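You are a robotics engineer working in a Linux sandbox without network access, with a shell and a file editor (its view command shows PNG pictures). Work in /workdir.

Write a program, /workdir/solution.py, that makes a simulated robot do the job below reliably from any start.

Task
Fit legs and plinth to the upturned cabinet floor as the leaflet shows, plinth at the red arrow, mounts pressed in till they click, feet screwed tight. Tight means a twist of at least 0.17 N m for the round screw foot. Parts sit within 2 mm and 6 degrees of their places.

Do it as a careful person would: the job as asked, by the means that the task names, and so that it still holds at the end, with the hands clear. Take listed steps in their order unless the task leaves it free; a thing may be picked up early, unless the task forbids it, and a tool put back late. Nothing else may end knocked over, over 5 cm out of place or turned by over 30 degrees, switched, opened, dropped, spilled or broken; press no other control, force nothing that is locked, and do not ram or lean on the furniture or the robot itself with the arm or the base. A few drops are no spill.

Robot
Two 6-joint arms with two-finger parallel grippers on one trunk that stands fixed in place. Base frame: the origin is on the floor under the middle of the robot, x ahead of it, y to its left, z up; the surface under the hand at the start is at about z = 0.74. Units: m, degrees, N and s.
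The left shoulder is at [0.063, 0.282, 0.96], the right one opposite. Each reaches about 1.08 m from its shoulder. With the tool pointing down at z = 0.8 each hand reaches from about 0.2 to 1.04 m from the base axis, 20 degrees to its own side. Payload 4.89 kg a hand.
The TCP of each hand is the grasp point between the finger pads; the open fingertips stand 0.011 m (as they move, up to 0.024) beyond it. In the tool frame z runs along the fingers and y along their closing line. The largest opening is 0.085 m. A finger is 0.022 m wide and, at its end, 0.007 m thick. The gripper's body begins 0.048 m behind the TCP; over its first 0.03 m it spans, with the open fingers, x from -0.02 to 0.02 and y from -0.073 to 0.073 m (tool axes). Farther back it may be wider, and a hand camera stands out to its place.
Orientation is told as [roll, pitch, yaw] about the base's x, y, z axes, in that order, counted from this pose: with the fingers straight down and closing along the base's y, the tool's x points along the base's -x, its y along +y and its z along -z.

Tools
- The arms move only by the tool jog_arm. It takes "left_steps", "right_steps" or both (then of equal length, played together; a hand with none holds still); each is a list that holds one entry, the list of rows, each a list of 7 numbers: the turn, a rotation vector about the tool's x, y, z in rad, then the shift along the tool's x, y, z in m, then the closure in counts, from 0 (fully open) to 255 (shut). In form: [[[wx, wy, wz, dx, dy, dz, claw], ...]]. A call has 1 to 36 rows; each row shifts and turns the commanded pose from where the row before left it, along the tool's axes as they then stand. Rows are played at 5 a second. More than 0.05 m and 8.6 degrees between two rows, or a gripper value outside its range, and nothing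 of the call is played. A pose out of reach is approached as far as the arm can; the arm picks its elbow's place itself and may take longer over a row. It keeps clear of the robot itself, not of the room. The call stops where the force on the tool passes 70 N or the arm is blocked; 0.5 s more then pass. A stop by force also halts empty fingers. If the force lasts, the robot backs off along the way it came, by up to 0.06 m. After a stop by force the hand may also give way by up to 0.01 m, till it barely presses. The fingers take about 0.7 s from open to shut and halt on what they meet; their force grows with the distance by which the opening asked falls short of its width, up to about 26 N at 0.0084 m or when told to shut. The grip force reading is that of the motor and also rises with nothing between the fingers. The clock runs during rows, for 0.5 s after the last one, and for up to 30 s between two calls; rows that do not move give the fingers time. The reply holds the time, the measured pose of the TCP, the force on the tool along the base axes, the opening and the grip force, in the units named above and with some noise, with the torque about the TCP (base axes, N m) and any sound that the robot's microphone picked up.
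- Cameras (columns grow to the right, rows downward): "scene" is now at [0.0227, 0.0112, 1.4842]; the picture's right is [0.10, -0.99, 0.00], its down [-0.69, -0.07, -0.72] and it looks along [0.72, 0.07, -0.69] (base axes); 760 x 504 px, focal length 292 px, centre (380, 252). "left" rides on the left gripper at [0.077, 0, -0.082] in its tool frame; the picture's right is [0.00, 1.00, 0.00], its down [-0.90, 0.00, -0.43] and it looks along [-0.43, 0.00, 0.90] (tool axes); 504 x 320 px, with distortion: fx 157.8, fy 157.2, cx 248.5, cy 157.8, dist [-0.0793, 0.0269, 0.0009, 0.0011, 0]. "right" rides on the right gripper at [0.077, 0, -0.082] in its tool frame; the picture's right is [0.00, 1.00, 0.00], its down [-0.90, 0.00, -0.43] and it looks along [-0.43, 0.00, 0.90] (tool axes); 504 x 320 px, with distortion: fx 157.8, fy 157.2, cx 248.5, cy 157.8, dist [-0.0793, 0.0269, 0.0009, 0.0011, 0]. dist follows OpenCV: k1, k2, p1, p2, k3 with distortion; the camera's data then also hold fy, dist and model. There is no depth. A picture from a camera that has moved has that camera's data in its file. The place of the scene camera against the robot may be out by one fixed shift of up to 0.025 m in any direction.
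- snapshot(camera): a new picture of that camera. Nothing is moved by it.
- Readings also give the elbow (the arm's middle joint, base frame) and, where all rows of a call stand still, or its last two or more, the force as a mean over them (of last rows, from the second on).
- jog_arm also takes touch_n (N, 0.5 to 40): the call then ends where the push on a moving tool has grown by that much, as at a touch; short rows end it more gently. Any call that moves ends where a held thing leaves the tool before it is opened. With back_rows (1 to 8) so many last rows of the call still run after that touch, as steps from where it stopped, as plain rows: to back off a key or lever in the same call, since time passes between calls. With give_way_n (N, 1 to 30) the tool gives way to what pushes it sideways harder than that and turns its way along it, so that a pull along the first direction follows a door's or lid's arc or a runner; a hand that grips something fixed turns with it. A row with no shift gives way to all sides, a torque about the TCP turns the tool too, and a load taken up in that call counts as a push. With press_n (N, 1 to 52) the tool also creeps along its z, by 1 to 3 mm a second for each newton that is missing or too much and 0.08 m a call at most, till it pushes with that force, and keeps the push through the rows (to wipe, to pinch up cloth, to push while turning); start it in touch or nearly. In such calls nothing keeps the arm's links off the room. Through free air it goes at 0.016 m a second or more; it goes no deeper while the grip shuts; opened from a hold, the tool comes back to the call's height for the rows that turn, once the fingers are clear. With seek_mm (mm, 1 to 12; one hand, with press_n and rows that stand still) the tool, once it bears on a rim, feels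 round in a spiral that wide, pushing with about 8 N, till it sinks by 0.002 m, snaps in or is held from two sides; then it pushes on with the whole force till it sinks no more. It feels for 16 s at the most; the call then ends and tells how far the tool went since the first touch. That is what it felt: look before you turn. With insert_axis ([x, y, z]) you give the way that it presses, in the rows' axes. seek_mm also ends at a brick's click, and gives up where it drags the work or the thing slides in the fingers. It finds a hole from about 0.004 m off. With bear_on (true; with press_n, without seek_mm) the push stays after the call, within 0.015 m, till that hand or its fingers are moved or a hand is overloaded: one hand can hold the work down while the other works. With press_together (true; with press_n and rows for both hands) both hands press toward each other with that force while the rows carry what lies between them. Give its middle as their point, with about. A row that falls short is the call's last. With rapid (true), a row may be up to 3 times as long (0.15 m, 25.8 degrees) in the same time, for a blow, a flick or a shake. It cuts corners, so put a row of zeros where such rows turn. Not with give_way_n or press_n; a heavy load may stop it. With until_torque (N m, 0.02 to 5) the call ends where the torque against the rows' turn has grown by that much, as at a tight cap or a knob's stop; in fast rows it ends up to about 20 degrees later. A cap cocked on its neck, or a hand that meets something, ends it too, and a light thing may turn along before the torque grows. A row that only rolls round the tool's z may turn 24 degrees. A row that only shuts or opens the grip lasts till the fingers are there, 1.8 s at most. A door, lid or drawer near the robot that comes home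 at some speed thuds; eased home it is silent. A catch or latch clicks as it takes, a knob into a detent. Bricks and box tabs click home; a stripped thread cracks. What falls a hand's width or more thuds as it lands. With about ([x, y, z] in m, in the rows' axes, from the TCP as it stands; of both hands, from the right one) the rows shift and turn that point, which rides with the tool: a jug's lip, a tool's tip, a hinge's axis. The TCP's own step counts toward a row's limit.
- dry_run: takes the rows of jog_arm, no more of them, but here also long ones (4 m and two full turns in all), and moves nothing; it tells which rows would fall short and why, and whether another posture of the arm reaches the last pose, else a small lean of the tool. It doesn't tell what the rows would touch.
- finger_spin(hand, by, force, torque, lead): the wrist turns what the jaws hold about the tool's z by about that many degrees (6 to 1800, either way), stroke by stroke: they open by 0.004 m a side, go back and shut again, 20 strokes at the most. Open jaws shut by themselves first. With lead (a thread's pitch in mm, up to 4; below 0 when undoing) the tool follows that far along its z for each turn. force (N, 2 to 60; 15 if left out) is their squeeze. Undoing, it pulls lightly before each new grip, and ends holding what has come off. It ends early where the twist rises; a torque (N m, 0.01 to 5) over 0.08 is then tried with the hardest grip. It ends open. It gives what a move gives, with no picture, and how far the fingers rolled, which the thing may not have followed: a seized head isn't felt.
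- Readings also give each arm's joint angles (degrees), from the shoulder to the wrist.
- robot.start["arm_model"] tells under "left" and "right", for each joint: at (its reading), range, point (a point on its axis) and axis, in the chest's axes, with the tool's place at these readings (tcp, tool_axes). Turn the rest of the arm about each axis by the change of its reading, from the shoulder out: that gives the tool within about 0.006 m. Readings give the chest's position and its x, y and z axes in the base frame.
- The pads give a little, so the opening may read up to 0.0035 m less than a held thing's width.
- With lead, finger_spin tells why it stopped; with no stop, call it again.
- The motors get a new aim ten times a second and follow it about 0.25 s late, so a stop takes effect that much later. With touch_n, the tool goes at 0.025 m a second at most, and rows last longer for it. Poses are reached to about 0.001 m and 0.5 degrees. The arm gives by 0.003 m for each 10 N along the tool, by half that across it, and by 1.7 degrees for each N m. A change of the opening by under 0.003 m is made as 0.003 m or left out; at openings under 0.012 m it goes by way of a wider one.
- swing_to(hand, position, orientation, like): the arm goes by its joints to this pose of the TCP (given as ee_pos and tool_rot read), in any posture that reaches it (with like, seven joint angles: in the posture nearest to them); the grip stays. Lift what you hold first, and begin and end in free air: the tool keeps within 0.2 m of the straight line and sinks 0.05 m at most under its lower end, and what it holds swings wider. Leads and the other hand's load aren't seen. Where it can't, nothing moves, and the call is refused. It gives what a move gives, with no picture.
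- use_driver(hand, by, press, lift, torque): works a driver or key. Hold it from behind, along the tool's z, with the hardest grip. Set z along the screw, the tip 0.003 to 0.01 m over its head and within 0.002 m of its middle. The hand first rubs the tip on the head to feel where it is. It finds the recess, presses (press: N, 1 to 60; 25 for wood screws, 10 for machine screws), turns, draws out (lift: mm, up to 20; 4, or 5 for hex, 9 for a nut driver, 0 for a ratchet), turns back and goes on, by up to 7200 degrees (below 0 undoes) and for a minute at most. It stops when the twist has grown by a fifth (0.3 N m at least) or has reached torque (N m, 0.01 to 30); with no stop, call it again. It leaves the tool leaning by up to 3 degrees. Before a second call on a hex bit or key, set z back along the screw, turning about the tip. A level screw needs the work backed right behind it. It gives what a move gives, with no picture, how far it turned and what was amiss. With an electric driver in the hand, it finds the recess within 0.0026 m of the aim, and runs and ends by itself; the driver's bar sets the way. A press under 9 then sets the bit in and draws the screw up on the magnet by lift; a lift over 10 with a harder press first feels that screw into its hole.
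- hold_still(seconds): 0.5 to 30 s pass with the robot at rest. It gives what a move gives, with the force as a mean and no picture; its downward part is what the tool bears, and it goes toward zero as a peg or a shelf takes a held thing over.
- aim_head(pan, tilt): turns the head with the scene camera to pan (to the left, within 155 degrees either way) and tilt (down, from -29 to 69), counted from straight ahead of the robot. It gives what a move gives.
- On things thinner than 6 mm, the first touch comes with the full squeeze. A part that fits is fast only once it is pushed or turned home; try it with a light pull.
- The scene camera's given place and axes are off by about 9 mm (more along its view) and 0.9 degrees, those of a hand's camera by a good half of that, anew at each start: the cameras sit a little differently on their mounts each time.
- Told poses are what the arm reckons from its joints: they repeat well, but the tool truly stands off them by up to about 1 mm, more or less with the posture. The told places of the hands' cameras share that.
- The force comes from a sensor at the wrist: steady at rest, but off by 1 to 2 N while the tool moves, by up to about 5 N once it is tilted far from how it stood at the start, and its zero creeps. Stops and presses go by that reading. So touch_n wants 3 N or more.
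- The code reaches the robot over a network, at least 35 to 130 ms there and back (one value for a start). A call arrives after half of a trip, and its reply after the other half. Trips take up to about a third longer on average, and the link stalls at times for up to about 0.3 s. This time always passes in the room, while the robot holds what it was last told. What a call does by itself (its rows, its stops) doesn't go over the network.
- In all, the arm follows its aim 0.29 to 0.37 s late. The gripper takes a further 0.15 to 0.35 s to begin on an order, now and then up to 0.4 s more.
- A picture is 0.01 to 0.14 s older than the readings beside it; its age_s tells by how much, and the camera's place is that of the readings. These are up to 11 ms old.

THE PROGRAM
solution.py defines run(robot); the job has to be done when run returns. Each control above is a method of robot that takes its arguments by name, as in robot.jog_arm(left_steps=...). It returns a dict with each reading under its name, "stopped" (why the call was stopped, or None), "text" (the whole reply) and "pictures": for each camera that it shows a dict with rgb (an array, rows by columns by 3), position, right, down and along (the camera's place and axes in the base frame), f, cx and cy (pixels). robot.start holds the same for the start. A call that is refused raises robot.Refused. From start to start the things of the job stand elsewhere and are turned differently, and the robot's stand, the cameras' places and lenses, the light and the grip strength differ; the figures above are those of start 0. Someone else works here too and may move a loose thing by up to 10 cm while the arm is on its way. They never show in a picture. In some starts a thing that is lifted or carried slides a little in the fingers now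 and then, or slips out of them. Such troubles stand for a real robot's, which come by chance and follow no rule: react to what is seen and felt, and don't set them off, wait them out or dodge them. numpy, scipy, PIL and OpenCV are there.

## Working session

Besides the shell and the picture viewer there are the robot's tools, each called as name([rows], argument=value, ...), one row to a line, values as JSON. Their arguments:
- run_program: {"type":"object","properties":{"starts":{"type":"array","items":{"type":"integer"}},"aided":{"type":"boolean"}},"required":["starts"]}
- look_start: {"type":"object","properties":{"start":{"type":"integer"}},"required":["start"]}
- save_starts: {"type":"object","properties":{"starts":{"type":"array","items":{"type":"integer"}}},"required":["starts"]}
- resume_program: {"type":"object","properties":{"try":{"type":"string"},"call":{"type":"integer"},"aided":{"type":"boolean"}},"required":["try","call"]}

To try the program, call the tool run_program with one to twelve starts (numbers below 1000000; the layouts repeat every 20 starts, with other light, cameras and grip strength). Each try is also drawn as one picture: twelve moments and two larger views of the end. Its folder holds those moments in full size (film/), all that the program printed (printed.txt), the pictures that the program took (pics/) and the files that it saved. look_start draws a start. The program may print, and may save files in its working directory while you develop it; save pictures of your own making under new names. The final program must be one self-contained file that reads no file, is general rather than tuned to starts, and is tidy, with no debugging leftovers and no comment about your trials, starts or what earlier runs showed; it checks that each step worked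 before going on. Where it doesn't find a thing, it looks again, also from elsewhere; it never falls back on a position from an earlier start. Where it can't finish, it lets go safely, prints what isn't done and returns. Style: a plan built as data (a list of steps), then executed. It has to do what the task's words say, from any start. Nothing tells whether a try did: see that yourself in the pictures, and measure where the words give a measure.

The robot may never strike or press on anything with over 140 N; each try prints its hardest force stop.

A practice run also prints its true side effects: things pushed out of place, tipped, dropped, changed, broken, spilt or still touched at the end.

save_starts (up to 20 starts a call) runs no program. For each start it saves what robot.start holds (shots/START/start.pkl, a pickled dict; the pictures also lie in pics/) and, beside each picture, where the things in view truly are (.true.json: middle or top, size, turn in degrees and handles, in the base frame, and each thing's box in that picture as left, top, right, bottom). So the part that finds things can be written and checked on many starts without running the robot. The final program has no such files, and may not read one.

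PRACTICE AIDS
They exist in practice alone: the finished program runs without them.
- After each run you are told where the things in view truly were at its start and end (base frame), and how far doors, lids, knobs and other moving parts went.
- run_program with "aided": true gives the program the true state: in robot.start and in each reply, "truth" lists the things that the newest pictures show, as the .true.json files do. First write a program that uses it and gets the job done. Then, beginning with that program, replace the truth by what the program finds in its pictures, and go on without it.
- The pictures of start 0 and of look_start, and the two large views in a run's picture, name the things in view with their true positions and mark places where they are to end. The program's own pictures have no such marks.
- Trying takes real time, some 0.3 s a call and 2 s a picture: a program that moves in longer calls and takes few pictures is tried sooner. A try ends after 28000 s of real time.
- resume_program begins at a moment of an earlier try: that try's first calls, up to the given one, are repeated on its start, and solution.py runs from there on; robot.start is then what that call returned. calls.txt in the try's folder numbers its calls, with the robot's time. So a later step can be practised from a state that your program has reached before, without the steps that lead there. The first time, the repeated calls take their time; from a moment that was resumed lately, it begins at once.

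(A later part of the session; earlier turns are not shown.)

```bash
cd /workdir && sed -n 1,300p dev/m7_job.py
```

```text
# --------------------------------------------------------------------- job

FLOOR_LOOKS = [(0, -25), (-60, -15), (-100, 0), (-20, 10), (55, 0)]
SIDE_LOOKS = [(-0.1, 0.26, 0, 5), (-0.03, 0.26, 35, -25), (0.14, 0.31, 0, -5),
              (0.14, 0.45, -25, -12), (-0.06, 0.44, -35, -25), (-0.1, 0.42, 0, 10)]
HOVER = 0.05
FINE = (3, 2, 2, 1.5, 1)
NUDGES = [(0, 0), (0, 1), (0, -1), (2.3, 0), (-2.3, 0), (0, 2.2), (0, -2.2)]
WEIGHTS = {PLINTH: 2.3, VENT: 1.0}
PASSING_COST = 3.5
THREAD_PITCH = 2 * MM
TWIST = 0.3

# The part that was last let go on its seat, with the tool's pose at that time (in the floor's frame) and the width held.
Placed = collections.namedtuple("Placed", "arm part seat tool width")


class Job:
    """The skills that the plan is made of."""

    def __init__(self, robot, plan):
        self.robot, self.plan = robot, plan
        self.arms = [Arm(robot, side) for side in ("left", "right")]
        self.bench = self.doubt = self.placed = None
        self.mistakes = []
        self.rng, self.setbacks = np.random.default_rng(0), 0

    # ---- finding things

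    def sight_floor(self):
        """The floor's rough pose, from the head camera."""
        for pan in (None, 0, 25, -25):
            if pan is not None:
                for arm in self.arms:
                    arm.line(lifted(arm.aim, max(1.05 - arm.aim[2, 3], 0)), touch_n=9)
                    arm.line(shift(0.45, 0.5 * arm.sign, 1.05) @ DOWN)
                self.robot.aim_head(pan=pan, tilt=45)
            score, floor = find_floor(View(self.robot.snapshot(camera="scene")["pictures"]["scene"]))
            if score > 0.75:
                return floor
        raise Trouble("the cabinet floor is not to be seen")

    def floor_views(self, arm, spin=0):
        self.bench.engage(arm)
        return [view for yaw, pitch in FLOOR_LOOKS
                for view in self.bench.look_at(arm, self.bench.floor.pose[:3, 3], yaw + spin, pitch, 0.24)]

    def side_views(self, arm, spin=0):
        return [view for x, y, yaw, pitch in SIDE_LOOKS
                for view in self.bench.look_at(arm, self.bench.floor.pose[:3, 3] + (x, y * arm.sign, 0), yaw + spin, pitch, 0.29)]

    def take_stock(self):
        """Finds the floor, calibrates the hand cameras on its holes, and finds the trays, the leaflet and the parts."""
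        bench = self.bench = Bench(self.arms, self.sight_floor())
        views = {}
        for arm in self.arms:
            shots = self.floor_views(arm, 15 * self.setbacks)
            arm.offset, floor, count = calibrate(shots, bench.floor.pose)
            if count < 16:
                raise Trouble("the floor's holes are not to be seen")
            if not views or apart(floor, bench.floor.pose)[0] > 8 * MM:
                bench.move_floor(placed(floor, np.r_[floor[:2, 3], FLOOR_Z]))
            arm.white, arm.bias = white_of(shots, floor), arm.bias + (floor - bench.floor.pose)[:3, 3]
            views[arm] = [View(v.picture, arm.offset, arm.white, v.hands, shift(*-arm.bias)) for v in shots] + self.side_views(arm)
        x, y = bench.floor.pose[:2, 3]
        bench.boards = [find_board(LEAFLET, sum(views.values(), []), shift(x + 0.22, y, TABLE_Z), 0.12)]
        for arm in self.arms:
            trays = [find_board(t, views[arm], shift(x, y + 0.31 * arm.sign, TABLE_Z + 9 * MM), 0.09) for t in TRAYS]
            bench.boards.append(max(trays, key=lambda t: t.score))
        self.update([(views[arm], (x + 0.02, y + 0.32 * arm.sign), (0.35, 0.34)) for arm in self.arms])

    def held(self):
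        return [Part(arm.part.shape, arm.pose @ arm.grip) for arm in self.arms if arm.part]

    def missing(self):
        """The shapes of the parts that the plan needs and that are not accounted for."""
        have = [p.shape for p in (*self.bench.loose, *self.bench.fitted, *self.held())]
        return [step.shape for step in self.plan for _ in step.seats[have.count(step.shape):]]

    def update(self, regions):
        """Brings the loose parts up to date in regions given as (views, centre, reach)."""
        bench = self.bench
        for (views, centre, reach), part in itertools.product(regions, list(bench.loose)):
            near = best_views(views, part.middle, 4)
            if part in bench.loose and len(near) > 1 and (np.abs(part.middle[:2] - centre) < reach).all():
                if best_fit(part.shape, [part.pose], near, bench.things(part)).score < 0.7 * min(part.score, 0.45):
                    bench.loose.remove(part)
        wanted, known = self.missing(), bench.things()
        candidates = [p for region in regions for p in likely_parts(wanted, *region, known)]
        for part, mistake in itertools.product(candidates, self.mistakes):
            if part.shape is mistake.shape and norm(part.middle - mistake.middle) < 0.025:
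                part.score *= 0.8
        bench.loose += sift(candidates, wanted, known)

    def search(self, point):
        """Looks over the surroundings of a point for parts that have moved."""
        arm = self.arms[0] if point[1] > 0 else self.arms[1]
        self.bench.engage(arm)
        arm.fingers(OPEN)
        views = [view for yaw, pitch in ((-60, -20), (0, -28), (0, 5), (60, -20))
                 for view in self.bench.look_at(arm, np.r_[point[:2], FLOOR_Z], yaw, pitch, 0.27)]
        self.update([(views, point[:2], (0.2, 0.2))])

    def survey(self):
        """Looks over the whole bench again, from new sides."""
        regions, spin = [], self.rng.uniform(-30, 30)
        for arm in self.arms:
            arm.fingers(OPEN)
            regions.append((self.floor_views(arm, spin) + self.side_views(arm, spin),
                            self.bench.floor.pose[:2, 3] + (0.02, 0.32 * arm.sign), (0.38, 0.36)))
        self.update(regions)

    def follow_floor(self, views, rough):
        """Brings the floor's pose up to date from views that show it near a rough pose; returns whether they do."""
        others = self.bench.fitted + self.held()
        seen = refine(FLOOR, rough, views, others, (5, 4, 3, 2, 1.5, 1), (4, 4, 0.1, 0.05, 0.05, 1.5))
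        if match(FLOOR, seen, views, others) < 0.36:
            return False
        self.bench.move_floor(shift(*seen[:2, 3], FLOOR_Z) @ turn("z", heading(seen)))
        return True

    def close_views(self, arm, part, yaws):
        """Up to two views of a part from close by."""
        self.bench.engage(arm)
        views = []
        for yaw in yaws:
            if len(views) < 2:
                views += self.bench.look_at(arm, part.middle, yaw, -18, 0.16 + 0.7 * part.shape.radius)
        return views

    def inspect(self, arm, part):
        """Measures a loose part from close by; returns the views."""
        bench, shape = self.bench, part.shape
        views = self.close_views(arm, part, np.add((-45, 45, 0, 90, -90), self.rng.uniform(-25, 25) * bool(self.setbacks)))
        if views:
            poses = twins(shape, part.pose) + (guesses(shape, part.middle, views) if shape.radius < 0.06 else [])
            seen = best_fit(shape, poses, views, bench.things(part))
            seen = levelled(seen, views, bench.things(part)) if shape is FOOT else seen
            if seen.score > 0.6 * min(part.score, 0.5):
                part.pose, part.score = seen.pose, seen.score
                return views
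        bench.loose.remove(part)
        self.mistakes.append(part)
        self.doubt = part.middle
        raise Trouble(f"the {shape.name} is not where it seemed to be")

    def gauge(self, arm):
        """Measures how the part sits in the fingers, with the other hand's camera and the hand's own."""
        bench, watcher, shape, error = self.bench, self.bench.other(arm), arm.part.shape, np.zeros(3)
        bench.engage(arm)
        for shows, post in itertools.islice(lookouts(bench, arm, watcher), self.setbacks, self.setbacks + 6):
            shows = min(shows, shows[::-1], key=lambda poses: apart(arm.aim, poses[0])[1])
            if bench.route(arm, shows[0]):
                bench.travel(arm, shows[0])
                if bench.route(watcher, post):
                    break
        else:
            raise Trouble(f"there is no room to look at the {shape.name} in the fingers")
        watcher.fingers(OPEN)
        bench.travel(watcher, post)
        views = [arm.look(arm), watcher.look(arm, error)]
        for quarter in (shows[1:7], shows[7:]):
            arm.play(quarter, rapid=True)
            views.append(watcher.look(arm, error))
        bench.park(watcher)
        slack = (6, 1, 6, 0.1, 12, 8) if shape in (PLINTH, VENT) else (6, 2, 6, 4, 12, 8)
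        seen = best_fit(shape, [arm.grip, *slips(shape, arm.grip, views[1::2])], views, (), slack)
        if seen.score < 0.15:
            raise Trouble(f"the {shape.name} cannot be made out in the fingers")
        arm.grip = seen.pose

    # ---- taking hold

    def seat_pose(self, seat):
        return self.bench.floor.pose @ shift(*np.multiply(seat, MM))

    def places(self, arm, part, step, seat):
        """The options for bringing a part to its seat: by the grasp that the arm has on it, or else by every grasp."""
        grasps = GRASPS[step.shape]
        tools, widths = (inv(arm.grip)[None], np.array([arm.gap])) if arm.part is part else (grasps.tools, grasps.widths)
        return place_options(self.bench, arm, part, self.seat_pose(seat), step.entry * MM + HOVER, tools, widths)

    def choose(self, step, seats):
        """Pairs the loose parts with the open seats; returns the easiest pair and the arm that fetches its part.

        A part that lies on the floor goes first, as it may be in the way of the others.
        """
        bench, own = self.bench, GRASPS[step.shape].costs
        parts = [p for p in bench.loose if p.shape is step.shape]
        parts = [p for p in parts if bench.floor.distance(p.middle) < p.shape.radius][:1 if self.setbacks < 4 else 0] or parts
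        picks = [[pick_options(bench, arm, part).costs + own for arm in self.arms] for part in parts]
        places = [[self.places(arm, parts[0], step, seat).costs for arm in self.arms] for seat in seats]
        costs = np.array([[[min((pick[k] + place[k]).min(), pick[k].min() + min((place[1 - k] + own).min(), 30) + PASSING_COST, 99.0)
                            for k in (0, 1)] for place in places] for pick in picks])
        costs += self.jitter(costs.shape)
        costs += [[[0.5 * abs(p.middle[1] - arm.aim[1, 3] / 2 - 0.15 * arm.sign) + 20 * max(-p.middle[1] * arm.sign - 0.15, 0)
                    + 2 * p.tries[arm] for arm in self.arms]] for p in parts]
        i, j = min(zip(*linear_sum_assignment(costs.min(2))), key=lambda pair: costs[pair].min())
        return parts[i], seats[j], self.arms[costs[i, j].argmin()]

    def best_grasp(self, arm, part, step, seat):
        """Which grasp to take a loose part by, the tool's pose for it and the opening."""
        grasps, other = GRASPS[part.shape], self.bench.other(arm)
        picks = pick_options(self.bench, arm, part)
        costs = picks.costs + grasps.costs + self.jitter(len(grasps.costs))
        if np.isinf(costs).all():
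            raise Trouble(f"the {part.shape.name} cannot be got at")
        direct, onward = costs + self.places(arm, part, step, seat).costs, self.places(other, part, step, seat).costs
        best = direct.argmin() if np.isfinite(direct).any() else costs.argmin()
        if direct.min() > costs.min() + (onward + grasps.costs).min() + PASSING_COST:
            found = passing(self.bench, part.shape, arm, list(zip(grasps.tools, grasps.widths)), costs, other, onward)
            best = found[0] if found else best
        return best, picks.tools[best], picks.gaps[best]

    def take(self, arm, tool, width):
        """From the standoff, goes in to the tool pose and shuts the fingers on that width, or else backs out."""
        opening = arm.gap
        arm.trim(backed(tool, STANDOFF))
        if arm.push(tool[:3, 2] * STANDOFF, 7) < 3 * MM:
            arm.fingers(0)
            if abs(arm.gap - width) < 4.5 * MM:
                return
            arm.fingers(opening)
        arm.line(backed(tool, STANDOFF))
        raise Trouble("the fingers did not get round the part")

    def fetch(self, step, seats):
        """Picks up a part for one of the seats; returns the arm that holds it and that seat."""
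        bench, shape = self.bench, step.shape
        if not any(p.shape is shape for p in bench.loose):
            self.survey()
            if not any(p.shape is shape for p in bench.loose):
                raise Trouble(f"no {shape.name} is to be found")
        part, seat, arm = self.choose(step, seats)
        part.tries[arm] += 1
        arm.fingers(OPEN)
        views = self.inspect(arm, part)
        grasp, tool, gap = self.best_grasp(arm, part, step, seat)
        self.doubt = part.middle
        bench.travel(arm, backed(tool, STANDOFF))
        view, others, unladen = arm.look(), bench.things(part), arm.force[2]
        seen = refine(shape, part.pose, [*views, view], others, FINE, (3, 3, 3, 1, 1, 4))
        if match(shape, seen, [view], others) < 0.4 * min(part.score, 0.5):
            raise Trouble(f"the {shape.name} is no longer where it was")
        tool, part.pose = seen @ inv(part.pose) @ tool, seen
        arm.fingers(gap)
        self.take(arm, tool, GRASPS[shape].widths[grasp])
        bench.loose.remove(part)
        held = inv(GRASPS[shape].tools[grasp])
        arm.part, arm.grip = part, min(shape.alike(held), key=lambda grip: apart(arm.pose @ grip, seen)[1])
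        arm.push(UP * 0.04, 15)
        arm.settle()
        if unladen - arm.force[2] > WEIGHTS.get(shape, 0.4) + 1.8:
            arm.line(tool, 5 * MM, touch_n=15)
            bench.loose.append(part)
            self.let_go(arm, gap)
            raise Trouble(f"the {shape.name} is caught in something")
        self.doubt = None
        return arm, seat

    def hand_over(self, giver, take_costs):
        """Passes the part to the other hand; returns whether there was a way to."""
        bench, part = self.bench, giver.part
        taker, grasps = bench.other(giver), GRASPS[part.shape]
        if not (found := passing(bench, part.shape, giver, [(inv(giver.grip), giver.gap)], [0], taker, take_costs)):
            return False
        grasp, width = grasps.tools[found[1]], grasps.widths[found[1]]
        bench.travel(giver, found[2] @ inv(giver.grip))
        taker.fingers(width + SPARE)
        bench.travel(taker, backed(giver.pose @ giver.grip @ grasp, STANDOFF))
        giver.settle()
        self.take(taker, giver.pose @ giver.grip @ grasp, width)
        taker.part, taker.grip = part, inv(grasp)
        self.let_go(giver)
        return True

    def let_go(self, arm, gap=None):
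        arm.fingers(gap or arm.gap + SPARE)
        arm.push(-arm.aim[:3, 2] * STANDOFF, 12)

    def put_down(self, arm):
        """Lays what the arm holds on a free spot of the bench."""
        bench, (x, y) = self.bench, self.bench.floor.pose[:2, 3]
        tools = np.array([shift(x + dx, y + dy * arm.sign, 1) @ turn("z", yaw) @ DOWN for dx, dy, yaw in
                          itertools.product(np.linspace(-0.08, 0.12, 6), np.linspace(0, 0.48, 13), (-90, -45, 0, 45, 90))])
        middles, radii = arm.balls(arm.inverse(tools)[0], arm.gap, True)
        tools[:, 2, 3] -= (middles[..., 2] - radii).min(1) - FLOOR_Z - 0.025
        q, reached = arm.inverse(tools)
        room = np.where(reached & arm.inverse(lifted(tools, 0.08))[1], bench.clearance(*arm.balls(q, arm.gap, True), bench.things()), -1)
        tool = tools[(room - 0.01 * np.abs(np.abs(tools[:, 1, 3] - y) - 0.3)).argmax()]
        bench.engage(arm)
        bench.travel(arm, lifted(tool, 0.08))
        arm.push(-UP * 0.13, 5, 3 * MM)
        self.doubt = arm.pose[:3, 3]
        arm.fingers(arm.gap + 2 * SPARE)
        arm.line(lifted(tool, 0.08))

    # ---- fitting
```

```bash
cd /workdir && sed -n 300,570p dev/m7_job.py; cat dev/lib.py dev/t_stock2.py
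```

```text
    def carry(self, arm, step, seat):
        """Brings the part above its seat, through the other hand if need be; returns the arm and the part's goal."""
        for _ in range(3):
            self.gauge(arm)
            direct, other = self.places(arm, arm.part, step, seat), self.bench.other(arm)
            if direct.costs[0] > PASSING_COST:
                onward = self.places(other, arm.part, step, seat).costs
                if direct.costs[0] > (onward + GRASPS[step.shape].costs).min() + PASSING_COST and self.hand_over(arm, onward):
                    arm = other
                    continue
            if np.isinf(direct.costs[0]):
                break
            self.bench.travel(arm, lifted(direct.tools[0], step.entry * MM + HOVER))
            return arm, direct.tools[0] @ arm.grip
        self.put_down(arm)
        raise Trouble(f"the {step.shape.name} has to be taken another way")

    def sight_seat(self, arm, step, goal):
        """The part's goal, corrected by where the hand's camera sees the floor and the thing that takes the part."""
        bench, view, before = self.bench, arm.look(), self.bench.floor.pose
        if not self.follow_floor([view], before) and not self.setbacks:
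            raise Trouble("the floor is no longer where it was")
        goal = bench.floor.pose @ inv(before) @ goal
        host = min((p for p in bench.things() if p.shape is step.host), key=lambda p: norm(p.middle - goal[:3, 3]))
        others = bench.things(host) + self.held()
        seen = refine(host.shape, host.pose, [view], others, FINE, SLACK[host.shape])
        move = seen @ inv(host.pose) if match(host.shape, seen, [view], others) > 0.25 else np.eye(4)
        entry = apply(move, goal[:3, 3] + UP * step.entry * MM / 2)
        return goal, placed(turn("z", heading(move)) @ goal, np.r_[entry[:2], goal[2, 3]])

    def insert(self, arm, step, target):
        """Pushes the part down onto its seat; where it bears on the rim, it feels for the way in or tries beside it."""
        def depth():
            return step.entry * MM - (arm.pose @ arm.grip - target)[2, 3]

        def lower(force):
            arm.push(-UP * (way - depth() + (4 + 0.7 * force) * MM), force, 1.4 * MM)

        def home(margin):
            return arm.heard.count("snap") > clicks if step.click else way - margin < depth() < way + 4.5 * MM

        way, clicks = (step.entry - step.thread) * MM, arm.heard.count("snap")
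        if step.wide:
            arm.line(shift(*target[:3, 1] * -step.wide * MM) @ arm.aim)
        for nudge in NUDGES[:1 if step.feel else None]:
            arm.trim(lifted(target, (step.entry + 5) * MM) @ shift(*np.multiply(nudge, MM)) @ inv(arm.grip))
            lower(8 if step.feel else 4)
            if step.feel and depth() < 4 * MM:
                arm.play([arm.aim] * 2, press_n=9, seek_mm=5, insert_axis=list(map(float, -UP @ arm.aim[:3, :3])))
            for _ in range(2):
                if 4 * MM < depth() < way + 4.5 * MM and not home(2 * MM):
                    lower(step.force)
            if home(3.7 * MM if step.exact else way / 2):
                return
            entered = depth() > way / 2
            arm.push(UP * (depth() + 15 * MM), 14)
            if entered:
                break
        raise Trouble(f"the {step.shape.name} does not go in")

    def place(self, step, seats):
        """Brings a part onto one of the seats and lets go of it."""
        arm = next((a for a in self.arms if a.part), None)
        if arm:
            seat = min(seats, key=lambda s: self.places(arm, arm.part, step, s).costs[0])
        else:
            arm, seat = self.fetch(step, seats)
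        arm, goal = self.carry(arm, step, seat)
        goal, target = self.sight_seat(arm, step, goal)
        self.insert(arm, step, target)
        self.bench.fitted.append(Part(step.shape, lifted(goal, step.thread * MM)))
        self.placed = Placed(arm, self.bench.fitted[-1], seat, inv(self.bench.floor.pose) @ arm.pose, arm.gap)
        self.let_go(arm)

    def confirm(self, step, arm, part, seat):
        """Checks that a part sits on its seat or on the thread above it; one that does not counts as loose again."""
        bench, home = self.bench, placed(part.pose, self.seat_pose(seat)[:3, 3])
        poses = [lifted(home, height * MM) for height in range(0, step.thread + 1, 4)]
        for again in (False, True):
            views = self.close_views(arm, part, (-45, 45, 0, 90, -90)) if again else [arm.look()]
            seen = best_fit(part.shape, poses, views, bench.things(part), (2, 2, 3, 2, 2, 3))
            nearest = lifted(home, np.clip((seen.pose - home)[2, 3], 0, step.thread * MM))
            distance, degrees = apart(seen.pose, nearest)
            if seen.score > (0.2 if again else 0.3) and distance < 3.5 * MM and degrees < 5:
                part.pose = nearest if apart(part.pose, nearest)[0] > 3 * MM else part.pose
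                return
        bench.fitted.remove(part)
        bench.loose.append(Part(part.shape, seen.pose, 0.35))
        self.placed = None
        raise Trouble(f"the {part.shape.name} does not sit right")

    def true_up(self):
        """Measures the plinth against the floor, and shifts it onto its seat by the part that was fitted last."""
        bench, arm = self.bench, self.placed.arm
        plinth = next(p for p in bench.fitted if p.shape is PLINTH)
        for attempt in range(4):
            arm.fingers(OPEN)
            views = self.floor_views(arm)
            if not (views and self.follow_floor(views, bench.floor.pose)):
                raise Trouble("the floor is no longer where it was")
            seen = best_fit(PLINTH, [plinth.pose], views, bench.things(plinth), (3, 3, 0.2, 1.5, 0.1, 1))
            error = max(apart(seen.pose, plinth.pose)[0], norm(seen.middle - plinth.middle))
            if error < 0.9 * MM or attempt == 3:
                break
            tool = bench.floor.pose @ self.placed.tool
            goal = plinth.pose @ inv(seen.pose) @ tool
            arm.fingers(self.placed.width + SPARE)
            bench.travel(arm, backed(tool, STANDOFF))
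            self.take(arm, tool, self.placed.width)
            arm.line(goal, MM)
            self.placed = self.placed._replace(tool=inv(bench.floor.pose) @ goal)
            self.let_go(arm)
        if error > 2 * MM:
            print(f"the plinth stays {error / MM:.1f} mm off its place")

    def stroke(self, arm, at, span, free):
        """Turns the gripped foot by span degrees, slowly after the first free ones, or till it bears the full twist.

        at gives the tool's pose for an angle. Returns how far it turned.
        """
        turned = 0.0
        while turned < span:
            pace, end = (arm.turning_pace(), min(span, free)) if turned < free else (3, span)
            angles = np.linspace(turned, end, int((end - turned) / pace) + 2)[1:]
            stopped = arm.play([lifted(at(a), -min(a / 20, 1) * MM) for a in angles], until_torque=0.16, rapid=pace > 8)
            turned = (heading(at(0) @ inv(arm.pose)) + 10) % 360 - 10 if stopped else end
            if stopped and "torque" not in stopped:
                raise Trouble(f"the foot is blocked: {stopped}")
            give = -UP * MM
            for _ in range(14 if stopped else 0):
                arm.settle()
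                if arm.twist(self.placed.part.middle) > TWIST:
                    return turned
                turned, give = turned + 1.5, give + (arm.force - np.clip(arm.force, -3, 3)) * 0.1 * MM
                arm.play([shift(*give) @ at(turned)])
        return turned

    def screw(self, step, foot, seat):
        """Screws a foot down its thread, stroke by stroke, till it is tight."""
        def height():
            return (foot.pose - self.seat_pose(seat))[2, 3]

        def at(degrees, sinking=1):
            sunk = min(THREAD_PITCH * degrees / 360 * sinking, height())
            return lifted(foot.pose, -sunk) @ turn("z", -degrees) @ grasp

        bench, grasps, home = self.bench, GRASPS[FOOT], lifted(foot.pose, -height())
        options = [place_options(bench, arm, foot, home, step.thread * MM, grasps.tools, grasps.widths) for arm in self.arms]
        costs = np.array([o.costs + grasps.costs + norm(arm.pose[:3, 3] - foot.middle) for arm, o in zip(self.arms, options)])
        k, best = np.unravel_index((costs + self.jitter(costs.shape)).argmin(), costs.shape)
        if np.isinf(costs[k, best]):
            raise Trouble("the foot cannot be got at")
        arm, grasp, gap = self.arms[k], inv(home) @ options[k].tools[best], options[k].gaps[best]
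        ring = np.array(FOOT.alike(home)) @ grasp
        span = strokes(arm, ring, bench.effort(arm, ring, gap, step.thread * MM, foot))[0]
        bench.engage(arm)
        arm.fingers(gap)
        bench.travel(arm, backed(at(0), STANDOFF))
        self.follow_floor([arm.look()], bench.floor.pose)
        self.take(arm, at(0), grasps.widths[best])
        try:
            while abs(arm.gap - grasps.widths[best]) < 4.5 * MM and height() > -5 * MM:
                turned = self.stroke(arm, at, span, 360 * height() / THREAD_PITCH - 110)
                foot.pose, held = lifted(foot.pose, -THREAD_PITCH * turned / 360), arm.twist(foot.middle)
                arm.fingers(gap)
                if turned < span or held - arm.twist(foot.middle) > 0.75 * TWIST:
                    arm.settle()
                    if held - arm.twist(foot.middle) > 0.75 * TWIST and height() < 2.5 * MM:
                        foot.pose = lifted(foot.pose, -height())
                        return
                    break
                self.listen()
                arm.play([at(a, 0) for a in np.linspace(turned, 0, int(turned / arm.turning_pace()) + 2)[1:]], rapid=True)
                arm.fingers(0)
            raise Trouble("the foot does not come tight")
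        finally:
            self.let_go(arm, gap)

    def listen(self):
        if any("pop" in arm.heard for arm in self.arms):
            raise Trouble("a mount has sprung out")

    def fit(self, step, seats):
        """Fits one part of a step; returns the seat that it filled."""
        if not self.placed:
            self.place(step, seats)
        arm, part, seat = self.placed[:3]
        if not step.click:
            self.confirm(step, arm, part, seat)
        if step.exact:
            self.true_up()
        if step.thread:
            self.screw(step, part, seat)
        self.listen()
        self.placed = None
        return seat

    # ---- setbacks

    def jitter(self, shape):
        """Random costs that grow with the setbacks, so that another way gets its turn."""
        return self.rng.uniform(0, 0.4 * self.setbacks, shape)

    def press_mounts(self):
        """Presses down on what stands on each site, the latest first, till the mount that sprang out clicks in again."""
        bench, arms = self.bench, [arm for arm in self.arms if not arm.part]
        sites = sorted((p for p in bench.fitted if p.shape is MOUNT), key=lambda p: norm(p.middle - bench.fitted[-1].middle))
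        for mount in sites:
            top = max((p for p in bench.fitted if norm((p.pose - mount.pose)[:2, 3]) < 5 * MM), key=lambda p: p.bounds[1][2])
            gap, spot = 0.026 if top is mount else 0.01, shift(*mount.pose[:2, 3], top.bounds[1][2] + 0.02)
            tools = np.array([spot @ turn("z", yaw) @ turn("y", -lean) @ DOWN @ shift(z=-fingertip(gap))
                              for yaw in (-30, 0, 30) for lean in range(0, 45, 5)])
            costs = np.array([bench.effort(arm, lifted(tools, -0.025), gap, 0.025, top) if top is not mount else
                              bench.effort(arm, tools, gap) for arm in arms])
            k, best = np.unravel_index(costs.argmin(), costs.shape)
            if np.isfinite(costs[k, best]):
                arm, clicks = arms[k], arms[k].heard.count("snap")
                bench.engage(arm)
                arm.fingers(gap)
                bench.travel(arm, tools[best])
                arm.push(-UP * 0.05, self.plan[0].force, 1.4 * MM)
                arm.line(tools[best])
                if arm.heard.count("snap") > clicks:
                    break
        for arm in self.arms:
            arm.heard = ""

    def recover(self):
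        """Gets the hands clear after a setback, looks for what has moved or was dropped, and presses a sprung mount in."""
        bench = self.bench
        for arm in self.arms:
            arm.settle()
            if arm.lost_at is not None:
                self.doubt, arm.lost_at = arm.lost_at, None
            if arm.pose[2, 3] < SAFE_Z + 0.03:
                arm.push(UP * 0.03, 15)
        holder = next((arm for arm in self.arms if arm.part), None)
        arm = bench.other(holder) if holder else min(self.arms, key=lambda a: norm(a.pose[:3, 3] - bench.floor.middle))
        arm.fingers(OPEN)
        views = self.floor_views(arm, self.rng.uniform(-20, 20))
        if views and not self.follow_floor(views, bench.floor.pose):
            self.follow_floor(views, find_board(FLOOR, views, bench.floor.pose, 0.12).pose)
        if holder and self.setbacks % 3 == 0:
            self.put_down(holder)
        if self.doubt is not None and not any(arm.part for arm in self.arms):
            point, self.doubt = self.doubt, None
            self.search(point)
        if any("pop" in arm.heard for arm in self.arms):
            self.press_mounts()

    def persist(self, action, *arguments):
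        """Carries an action out, recovering from setbacks a number of times."""
        for self.setbacks in range(14):
            try:
                if self.setbacks and self.bench:
                    self.recover()
                return action(*arguments)
            except (Trouble, self.robot.Refused) as trouble:
                print(f"setback: {trouble}")
        raise Trouble("too many setbacks")

    def stand_back(self):
        """Lays down whatever is still held and takes the hands clear."""
        for arm in self.arms:
            if arm.part:
                self.put_down(arm)
        for arm in self.arms:
            self.bench.park(arm)

import glob, pickle, sys, time
sys.path.insert(0,'/workdir/dev')
from mont import mont
for _f in sorted(glob.glob('/workdir/dev/m[0-9]_*.py')):
    exec(compile(open(_f).read(), _f, 'exec'), globals())
def overlay(view, parts, others=None, sc=3, box=None, gamma=.8, col=(255,0,255)):
    im=view.picture['rgb']
    if box is None: box=(0,0,im.shape[1],im.shape[0])
    x0,y0,w,h=box
    im=cv2.warpAffine(im,np.array([[sc,0,-x0*sc],[0,sc,-y0*sc]],float),(int(w*sc),int(h*sc)),flags=cv2.INTER_CUBIC)
    im=(255*(im/255.)**gamma).astype(np.uint8)
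    for p in parts:
        e,o,_=visible(p.shape,p.pose,view,[q for q in (parts if others is None else others) if q is not p])
        for q in (view.project(apply(p.pose,p.shape.points[e]))-(x0,y0))*sc:
            cv2.circle(im,(int(round(q[0])),int(round(q[1]))),1 if sc>2.5 else 0,col,-1)
    return im[::-1,::-1].copy() if view.hands else im
def closeup(view, part, w=90, sc=4, others=(), h=None, **k):
    h=h or w
    c=np.round(view.project(part.middle))
    return overlay(view,[part],others,sc,(c[0]-w/2,c[1]-h/2,w,h),**k)
def pp(T): return '%s %s'%(np.round(T[:3,3]*1e3,1),np.round(Rotation.from_matrix(T[:3,:3]).as_euler('xyz',degrees=True),1))

def toolT(s):
    T=np.eye(4); T[:3,:3]=s['R']; T[:3,3]=s['p']; return T

NAMES={'green plinth':PLINTH,'grey leg mount':MOUNT,'orange plinth catch':CATCH,'round screw foot':FOOT,'silver plinth vent':VENT,'square black leg':LEG}
def load(n,tags=('survey',)):
    d=pickle.load(open(f'/workdir/data/s{n}.pkl','rb')); cal=pickle.load(open('/workdir/data/cal.pkl','rb'))[n]
    V={side:[View(s,cal[side][0],cal[side][2],[(toolT(s),s['gap'])]) for s in d['shots'] if s['side']==side and s['tag'] in tags] for side in cal}
    return V,cal,[t for t in d['truth'] if t['name'] in NAMES]

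import json, os
from PIL import Image
def pics(run):
    """[(call, side, picture)] of a run's hand pictures"""
    d='/workdir/runs/'+run
    calls=[int(l.split()[0]) for l in open(d+'/calls.txt') if 'snapshot' in l]
    files=sorted([f for f in glob.glob(d+'/pics/*.png') if not os.path.basename(f).startswith('000_')],key=lambda f:int(os.path.basename(f).split('_')[0]))
    out=[]
    for c,f in zip(calls,files):
        out.append((c,f[:-4].split('_')[-1],f))
    return out
def picture(f):
    p=json.load(open(f[:-4]+'.json')); p['rgb']=np.array(Image.open(f).convert('RGB')); return p
CAMT=np.eye(4); _a=np.radians(25.5); CAMT[:3]=np.column_stack([(0,1,0),(-np.cos(_a),0,-np.sin(_a)),(-np.sin(_a),0,np.cos(_a)),(0.077,0,-0.082)])
def view_of(f,offset=np.zeros(6),white=np.ones(3),gap=.085):
    p=picture(f); v=View(p); return View(p,offset,white,[(v.told@inv(CAMT),gap)])

SH={s.name:s for s in (MOUNT,LEG,CATCH,FOOT,VENT,PLINTH,LEAFLET,FLOOR)}|dict(enumerate(TRAYS))|{'tray':TRAYS[0]}
def records(run):
    out=[]
    with open(f'/workdir/runs/{run}/rec.pkl','rb') as f:
        while True:
            try: out.append(pickle.load(f))
            except EOFError: return out
@functools.lru_cache(None)
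def picfiles(run): return {c:f for c,s,f in pics(run)}
def rebuild(run,m,error=None):
    v=View(picture(picfiles(run)[m['call']]),np.zeros(6),m['white'],m['hands'],m['frame'],error if m['shared'] else None); v.pose=m['pose']; return v
def restore(path):
    S = pickle.load(open('/workdir/runs/'+path+'.pkl', 'rb'))
    _init, Arm.__init__ = Arm.__init__, lambda *a: None
    job = Job(None, PLAN); Arm.__init__ = _init
    for a,d in zip(job.arms,S['arms']):
        a.lost_at=None; vars(a).update(d); a.part = d['held'] and Part(SH[d['held'][0]], np.eye(4), d['held'][1])
    b = job.bench = Bench(job.arms, S['floor']); b.boards = [Part(SH[n], p) for n, p in S['boards']]
    b.loose = [Part(SH[n], p, s) for n, p, s in S['loose']]; b.fitted = [Part(SH[n], p) for n, p in S['fitted']]
    return job
np.set_printoptions(suppress=True,linewidth=200,precision=1)
def views_between(run,J,a,b):
    out=[]
    for c,s,f in pics(run):
        if a<=c<=b and s in('left','right'):
            arm=J.arms[s=='right']; v=view_of(f); w=View(v.picture,arm.offset,arm.white,v.hands,shift(*-arm.bias)); w.side=s; w.call=c; out.append(w)
    return out
exec(open('/workdir/dev/t_stock.py').read().split("if __name__")[0])
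known=[Part(FLOOR,S['floor'])]+[Part(SH[n],p) for n,p in S['boards']]
x,y=S['floor'][:2,3]; wanted=[s.shape for s in PLAN for _ in s.seats]
t0=time.time()
C=[p for side,sg in (('left',1),('right',-1)) for p in likely_parts(wanted,V[side],(x+.02,y+.32*sg),(.35,.34),known)]
R=sift(C,wanted,known); print(run,'%.0fs'%(time.time()-t0),len(R),[(p.shape.name,round(float(p.score),2),*map(int,p.middle*1e3)) for p in R])
print('next',[(p.shape.name,round(float(p.score),2),*map(int,p.middle*1e3)) for p in sift(C,wanted,known+R)])
```

```bash
cd /workdir && cat dev/t_stock.py; ls runs/018_start128 | grep state; head -30 runs/018_start128/log.txt | cut -c1-400
```

```text
exec(open('/workdir/dev/lib.py').read())
run=sys.argv[1]; S=pickle.load(open(sorted(glob.glob(f'/workdir/runs/{run}/state_*.pkl'))[0],'rb'))
n=int(sorted(glob.glob(f'/workdir/runs/{run}/state_*.pkl'))[0][-8:-4])
SH={s.name:s for s in (MOUNT,LEG,CATCH,FOOT,VENT,PLINTH,LEAFLET)}|dict(enumerate(TRAYS))
V={a['side']:[view_of(f,a['offset'],a['white']) for c,s,f in pics(run) if c<=n and s==a['side']] for a in S['arms']}
parts=[Part(SH[a],b,c) for a,b,c in S['loose']]
if __name__=='__main__':
    side=sys.argv[2]
    mont([overlay(v,parts,sc=1) for v in V[side]],'/tmp/a.png',3,1)
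state_0071.pkl
state_0119.pkl
state_0171.pkl
state_0224.pkl
state_0297.pkl
state_0343.pkl
state_0389.pkl
state_0433.pkl
state_0484.pkl
state_0535.pkl
state_0612.pkl
state_0658.pkl
state_0710.pkl
state_0816.pkl
state_0885.pkl
state_0989.pkl
state_1092.pkl
state_1181.pkl
state_1269.pkl
state_1363.pkl
state_1455.pkl
state_1569.pkl
state_1652.pkl
  71   86.9    update [('vent', 0.41, 871, 249), ('plinth', 0.72, 867, -339), ('mount', 0.71, 667, -349), ('foot', 0.68, 764, -451), ('mount', 0.67, 666, -443), ('mount', 0.67, 617, 384), ('leg', 0.66, 773, 194), ('mount', 0.65, 612, 282), ('foot', 0.6, 780, 350), ('foot', 0.58, 751, 447), ('foot', 0.56, 805, -362), ('leg', 0.55, 1012, 378), ('leg', 0.54, 766, -219), ('catch', 0.54, 673, 200), ('l
  71   86.9  stock [786.5 -35.3 760. ] [  0.    0.  -90.4] [(array([ 0. ,  0. , -0.2]), array([-3.1,  3. , -0.4])), (array([ 2.1, -0.3,  0.1]), array([-0.3, -1.7,  1.9]))] [(0.5, '[966.3 -33.9 744. ] [-0.   0.3 -4. ]'), (0.53, '[773.9 290.  749.3] [ 0.1  0.1 -0. ]'), (0.32, '[ 765.3 -339.5  749.1] [-0.  -0.1 -0.1]')]
  71   86.9  FIT mount 4 setbacks 0
  71   86.9      choose right [ 667.1 -349.3  761.9] [ -0.2  -0.  -90.7] 0.71 (-98, -78, 1.2)
  78  126.2      inspect 0.69 [ 667.2 -349.2  761.8] [ -0.6  -0.5 -90.5] moved 0.2 err [-1.7  0.8  0.3] tilt 0.7/0 yaw -91/-90.0
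  78  126.2      grasp [ 0.   0.  28.3] [  0.   0. -90.] tool [ 667.5 -349.   790. ] [-0.5  0.6 -0.5] gap 54
  83  133.2      take, last match 0.64 err [-1.8  0.9  0.2] tilt 0.9/0 yaw -90/-90.0
  89  142.0      took [ 0.2  0.1 -0.3] [ 0.3 -0.4  0.1] F [-0.2  0.4  0. ] T [-0.06 -0.03  0.05] gap 41.7 want 42.8
 105  167.3      gauge 0.53 [0.3 0.6 0.2] [ 0.9  0.  -0.1] bias [ 0.3 -0.5 -0.7] gap 41.7 z 912 err [ 0.4 -0.7 -0.5] tilt 50.5/49 yaw 90/90.0
 110  178.3    seat 0.69 floor [-0.2  0.2  0. ] 0.3 host [-0.  0.  0.] 0.0 tool right [709.2  62.4 848.8] [ 0.7 -0.2 -0.5] err [ 0.  -0.1 -0. ] tilt 0.3/1 yaw -90/-90.0
 115  186.7      push [ -0.   -0.  -26.3] 8 short 18.7 F [-0.1  0.1 -0.4] T [-0.03 -0.03  0.01] gap 41.7 [ 0.  -0.1  8.5] [ 0.2 -0.2 -0.3]
 116  204.4      >> jog_arm {'press_n': 9, 'seek_mm': 5, 'insert_axis': [0.0034906514152237386, -0.012216926405097304, 0.999919277772916]} ['the right tool went since the first touch: [-0.0058, -0.0069, 0.0003]']
 117  208.5        >> jog_arm {'touch_n': 38} ['heard: snap']
 117  208.5      push [ -0.  -0. -32.] 38 short 29.2 F [-4.  -0.7  2.2] T [-0.1   0.07 -0.01] gap 41.7 [ 6.5 -5.1 -1.4] [ 1.4 -0.3  1.1]
 117  208.5    inserted
 119  213.4  FIT mount 3 setbacks 0
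 119  213.4      choose left [613.  282.2 752.2] [   0.2    0.3 -179. ] 0.65 (-98, 92, 1.2)
 128  229.2      inspect 0.67 [613.  282.6 751.6] [0.  0.2 1.2] moved 0.7 err [-1.   0.6  0.1] tilt 0.2/0 yaw 1/1.0
 128  229.2      grasp [ 0.   0.  28.3] [  0.   0. -90.] tool [613.1 282.6 779.8] [ -0.2   0.  -88.8] gap 54
 134  239.2      take, last match 0.64 err [-1.   0.5  0.1] tilt 0.2/0 yaw 1/1.0
 140  248.3      took [ 0.5 -0.2 -0.5] [0.3 0.3 0.2] F [0.1 0.6 0.2] T [-0.08 -0.01  0.02] gap 41.7 want 42.8
 156  274.5      gauge 0.43 [-1.5  0.7  0.3] [-0.3  0.4  0.2] bias [-0.3  1.3  0.2] gap 41.7 z 911 err [-1.2 -1.3  0.3] tilt 50.2/50 yaw -90/-90.0
 161  285.3    seat 0.83 floor [-4.7 -2.9  0. ] 1.2 host [-0. -0.  0.] 0.0 tool left [876.8  61.7 848.4] [ 0.  -0.2 -0.1] err [ 1.4 -0.6  3.2] tilt 0.3/2 yaw 90/90.0
 167  294.2      push [ -0.   -0.  -25.8] 8 short 23.7 F [-0.3  0.   1.4] T [ 0.03 -0.04 -0.01] gap 41.7 [ 0.1  0.8 13.9] [ 0.2 -0.2  0.2]
 168  299.7      >> jog_arm {'press_n': 9, 'seek_mm': 5, 'insert_axis': [0.0034906514152237365, 0.0017453177327606281, 0.9999923845803572]} ['the left tool went since the first touch: [0.0028, -0.0002, -0.0095]', 'stopped in row 2 (left hand): it sank and bears again, or is held from two sides; the commanded pose is now the measured one']
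 169  304.6        >> jog_arm {'touch_n': 38} ['heard: snap']
 169  304.6      push [ -0.   -0.  -35.1] 38 short 29.1 F [ 0.2 -0.1  2.9] T [0.05 0.05 0.04] gap 41.7 [-0.1 -4.  -1.5] [-1.  -0.2 -0.3]
 169  304.6    inserted
 171  309.3  FIT mount 2 setbacks 0
 171  309.3      choose right [ 666.8 -443.3  761.7] [ -0.6   0.  -90.4] 0.67 (98, 92, 1.2)
```

```bash
cd /workdir && for r in 018_start128 018_start129 018_start120 018_start123; do dev/py dev/t_stock2.py $r 2>&1 | cut -c1-900; done
```

```text
python3.13: can't open file '/workdir/dev/dev/t_stock2.py': [Errno 2] No such file or directory
python3.13: can't open file '/workdir/dev/dev/t_stock2.py': [Errno 2] No such file or directory
python3.13: can't open file '/workdir/dev/dev/t_stock2.py': [Errno 2] No such file or directory
python3.13: can't open file '/workdir/dev/dev/t_stock2.py': [Errno 2] No such file or directory
```

```bash
cd /workdir && for r in 018_start128 018_start129 018_start120 018_start123; do dev/py /workdir/dev/t_stock2.py $r 2>&1 | cut -c1-900; done
```

```text
018_start128 54s 16 [('plinth', 0.72, 869, -339, 798), ('mount', 0.71, 669, -349, 768), ('vent', 0.39, 871, 249, 773), ('foot', 0.68, 766, -451, 767), ('mount', 0.67, 668, -443, 768), ('mount', 0.67, 617, 384, 758), ('leg', 0.66, 773, 194, 790), ('mount', 0.65, 612, 282, 758), ('foot', 0.59, 780, 350, 766), ('foot', 0.58, 751, 447, 757), ('foot', 0.55, 807, -362, 766), ('leg', 0.54, 768, -219, 790), ('leg', 0.54, 1012, 378, 757), ('catch', 0.51, 673, 200, 757), ('leg', 0.49, 766, -287, 791), ('catch', 0.48, 667, -249, 756)]
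next [('foot', 0.29, 991, -124, 756)]
018_start129 57s 15 [('plinth', 0.66, 846, -332, 797), ('vent', 0.35, 871, 250, 773), ('mount', 0.63, 652, -448, 768), ('mount', 0.58, 620, 400, 757), ('mount', 0.58, 646, -354, 768), ('foot', 0.53, 805, 447, 755), ('leg', 0.52, 1001, 333, 756), ('leg', 0.51, 773, 194, 790), ('catch', 0.49, 638, -254, 757), ('leg', 0.46, 736, -218, 790), ('foot', 0.46, 790, -458, 767), ('leg', 0.45, 780, -293, 789), ('foot', 0.38, 746, -365, 765), ('catch', 0.36, 673, 200, 756), ('foot', 0.35, 808, 305, 764)]
next []
018_start120 61s 16 [('mount', 0.68, 671, 519, 758), ('vent', 0.38, 924, 348, 774), ('mount', 0.64, 728, 396, 768), ('mount', 0.62, 769, -388, 763), ('leg', 0.61, 826, 292, 790), ('leg', 0.59, 882, 517, 789), ('foot', 0.59, 830, 364, 766), ('catch', 0.55, 726, 298, 757), ('foot', 0.55, 862, -267, 766), ('foot', 0.55, 804, 450, 766), ('catch', 0.52, 728, -150, 757), ('foot', 0.52, 854, -359, 766), ('plinth', 0.51, 930, -242, 798), ('mount', 0.5, 659, -250, 762), ('leg', 0.47, 830, -121, 790), ('leg', 0.42, 886, -142, 789)]
next [('mount', 0.37, 1069, -62, 757), ('mount', 0.35, 1023, 299, 764)]
018_start123 54s 16 [('mount', 0.67, 812, -325, 766), ('catch', 0.63, 765, -244, 756), ('foot', 0.62, 830, -474, 766), ('plinth', 0.62, 965, -338, 796), ('mount', 0.62, 766, 285, 767), ('mount', 0.61, 757, 376, 768), ('leg', 0.59, 865, -216, 789), ('foot', 0.59, 897, -382, 766), ('leg', 0.56, 902, -272, 789), ('foot', 0.54, 839, 410, 766), ('mount', 0.54, 702, -459, 761), ('leg', 0.51, 1069, 418, 755), ('leg', 0.51, 872, 190, 789), ('foot', 0.5, 859, 261, 766), ('vent', 0.28, 1001, 276, 774), ('catch', 0.44, 738, 197, 756)]
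next [('mount', 0.3, 1079, -173, 764)]
```

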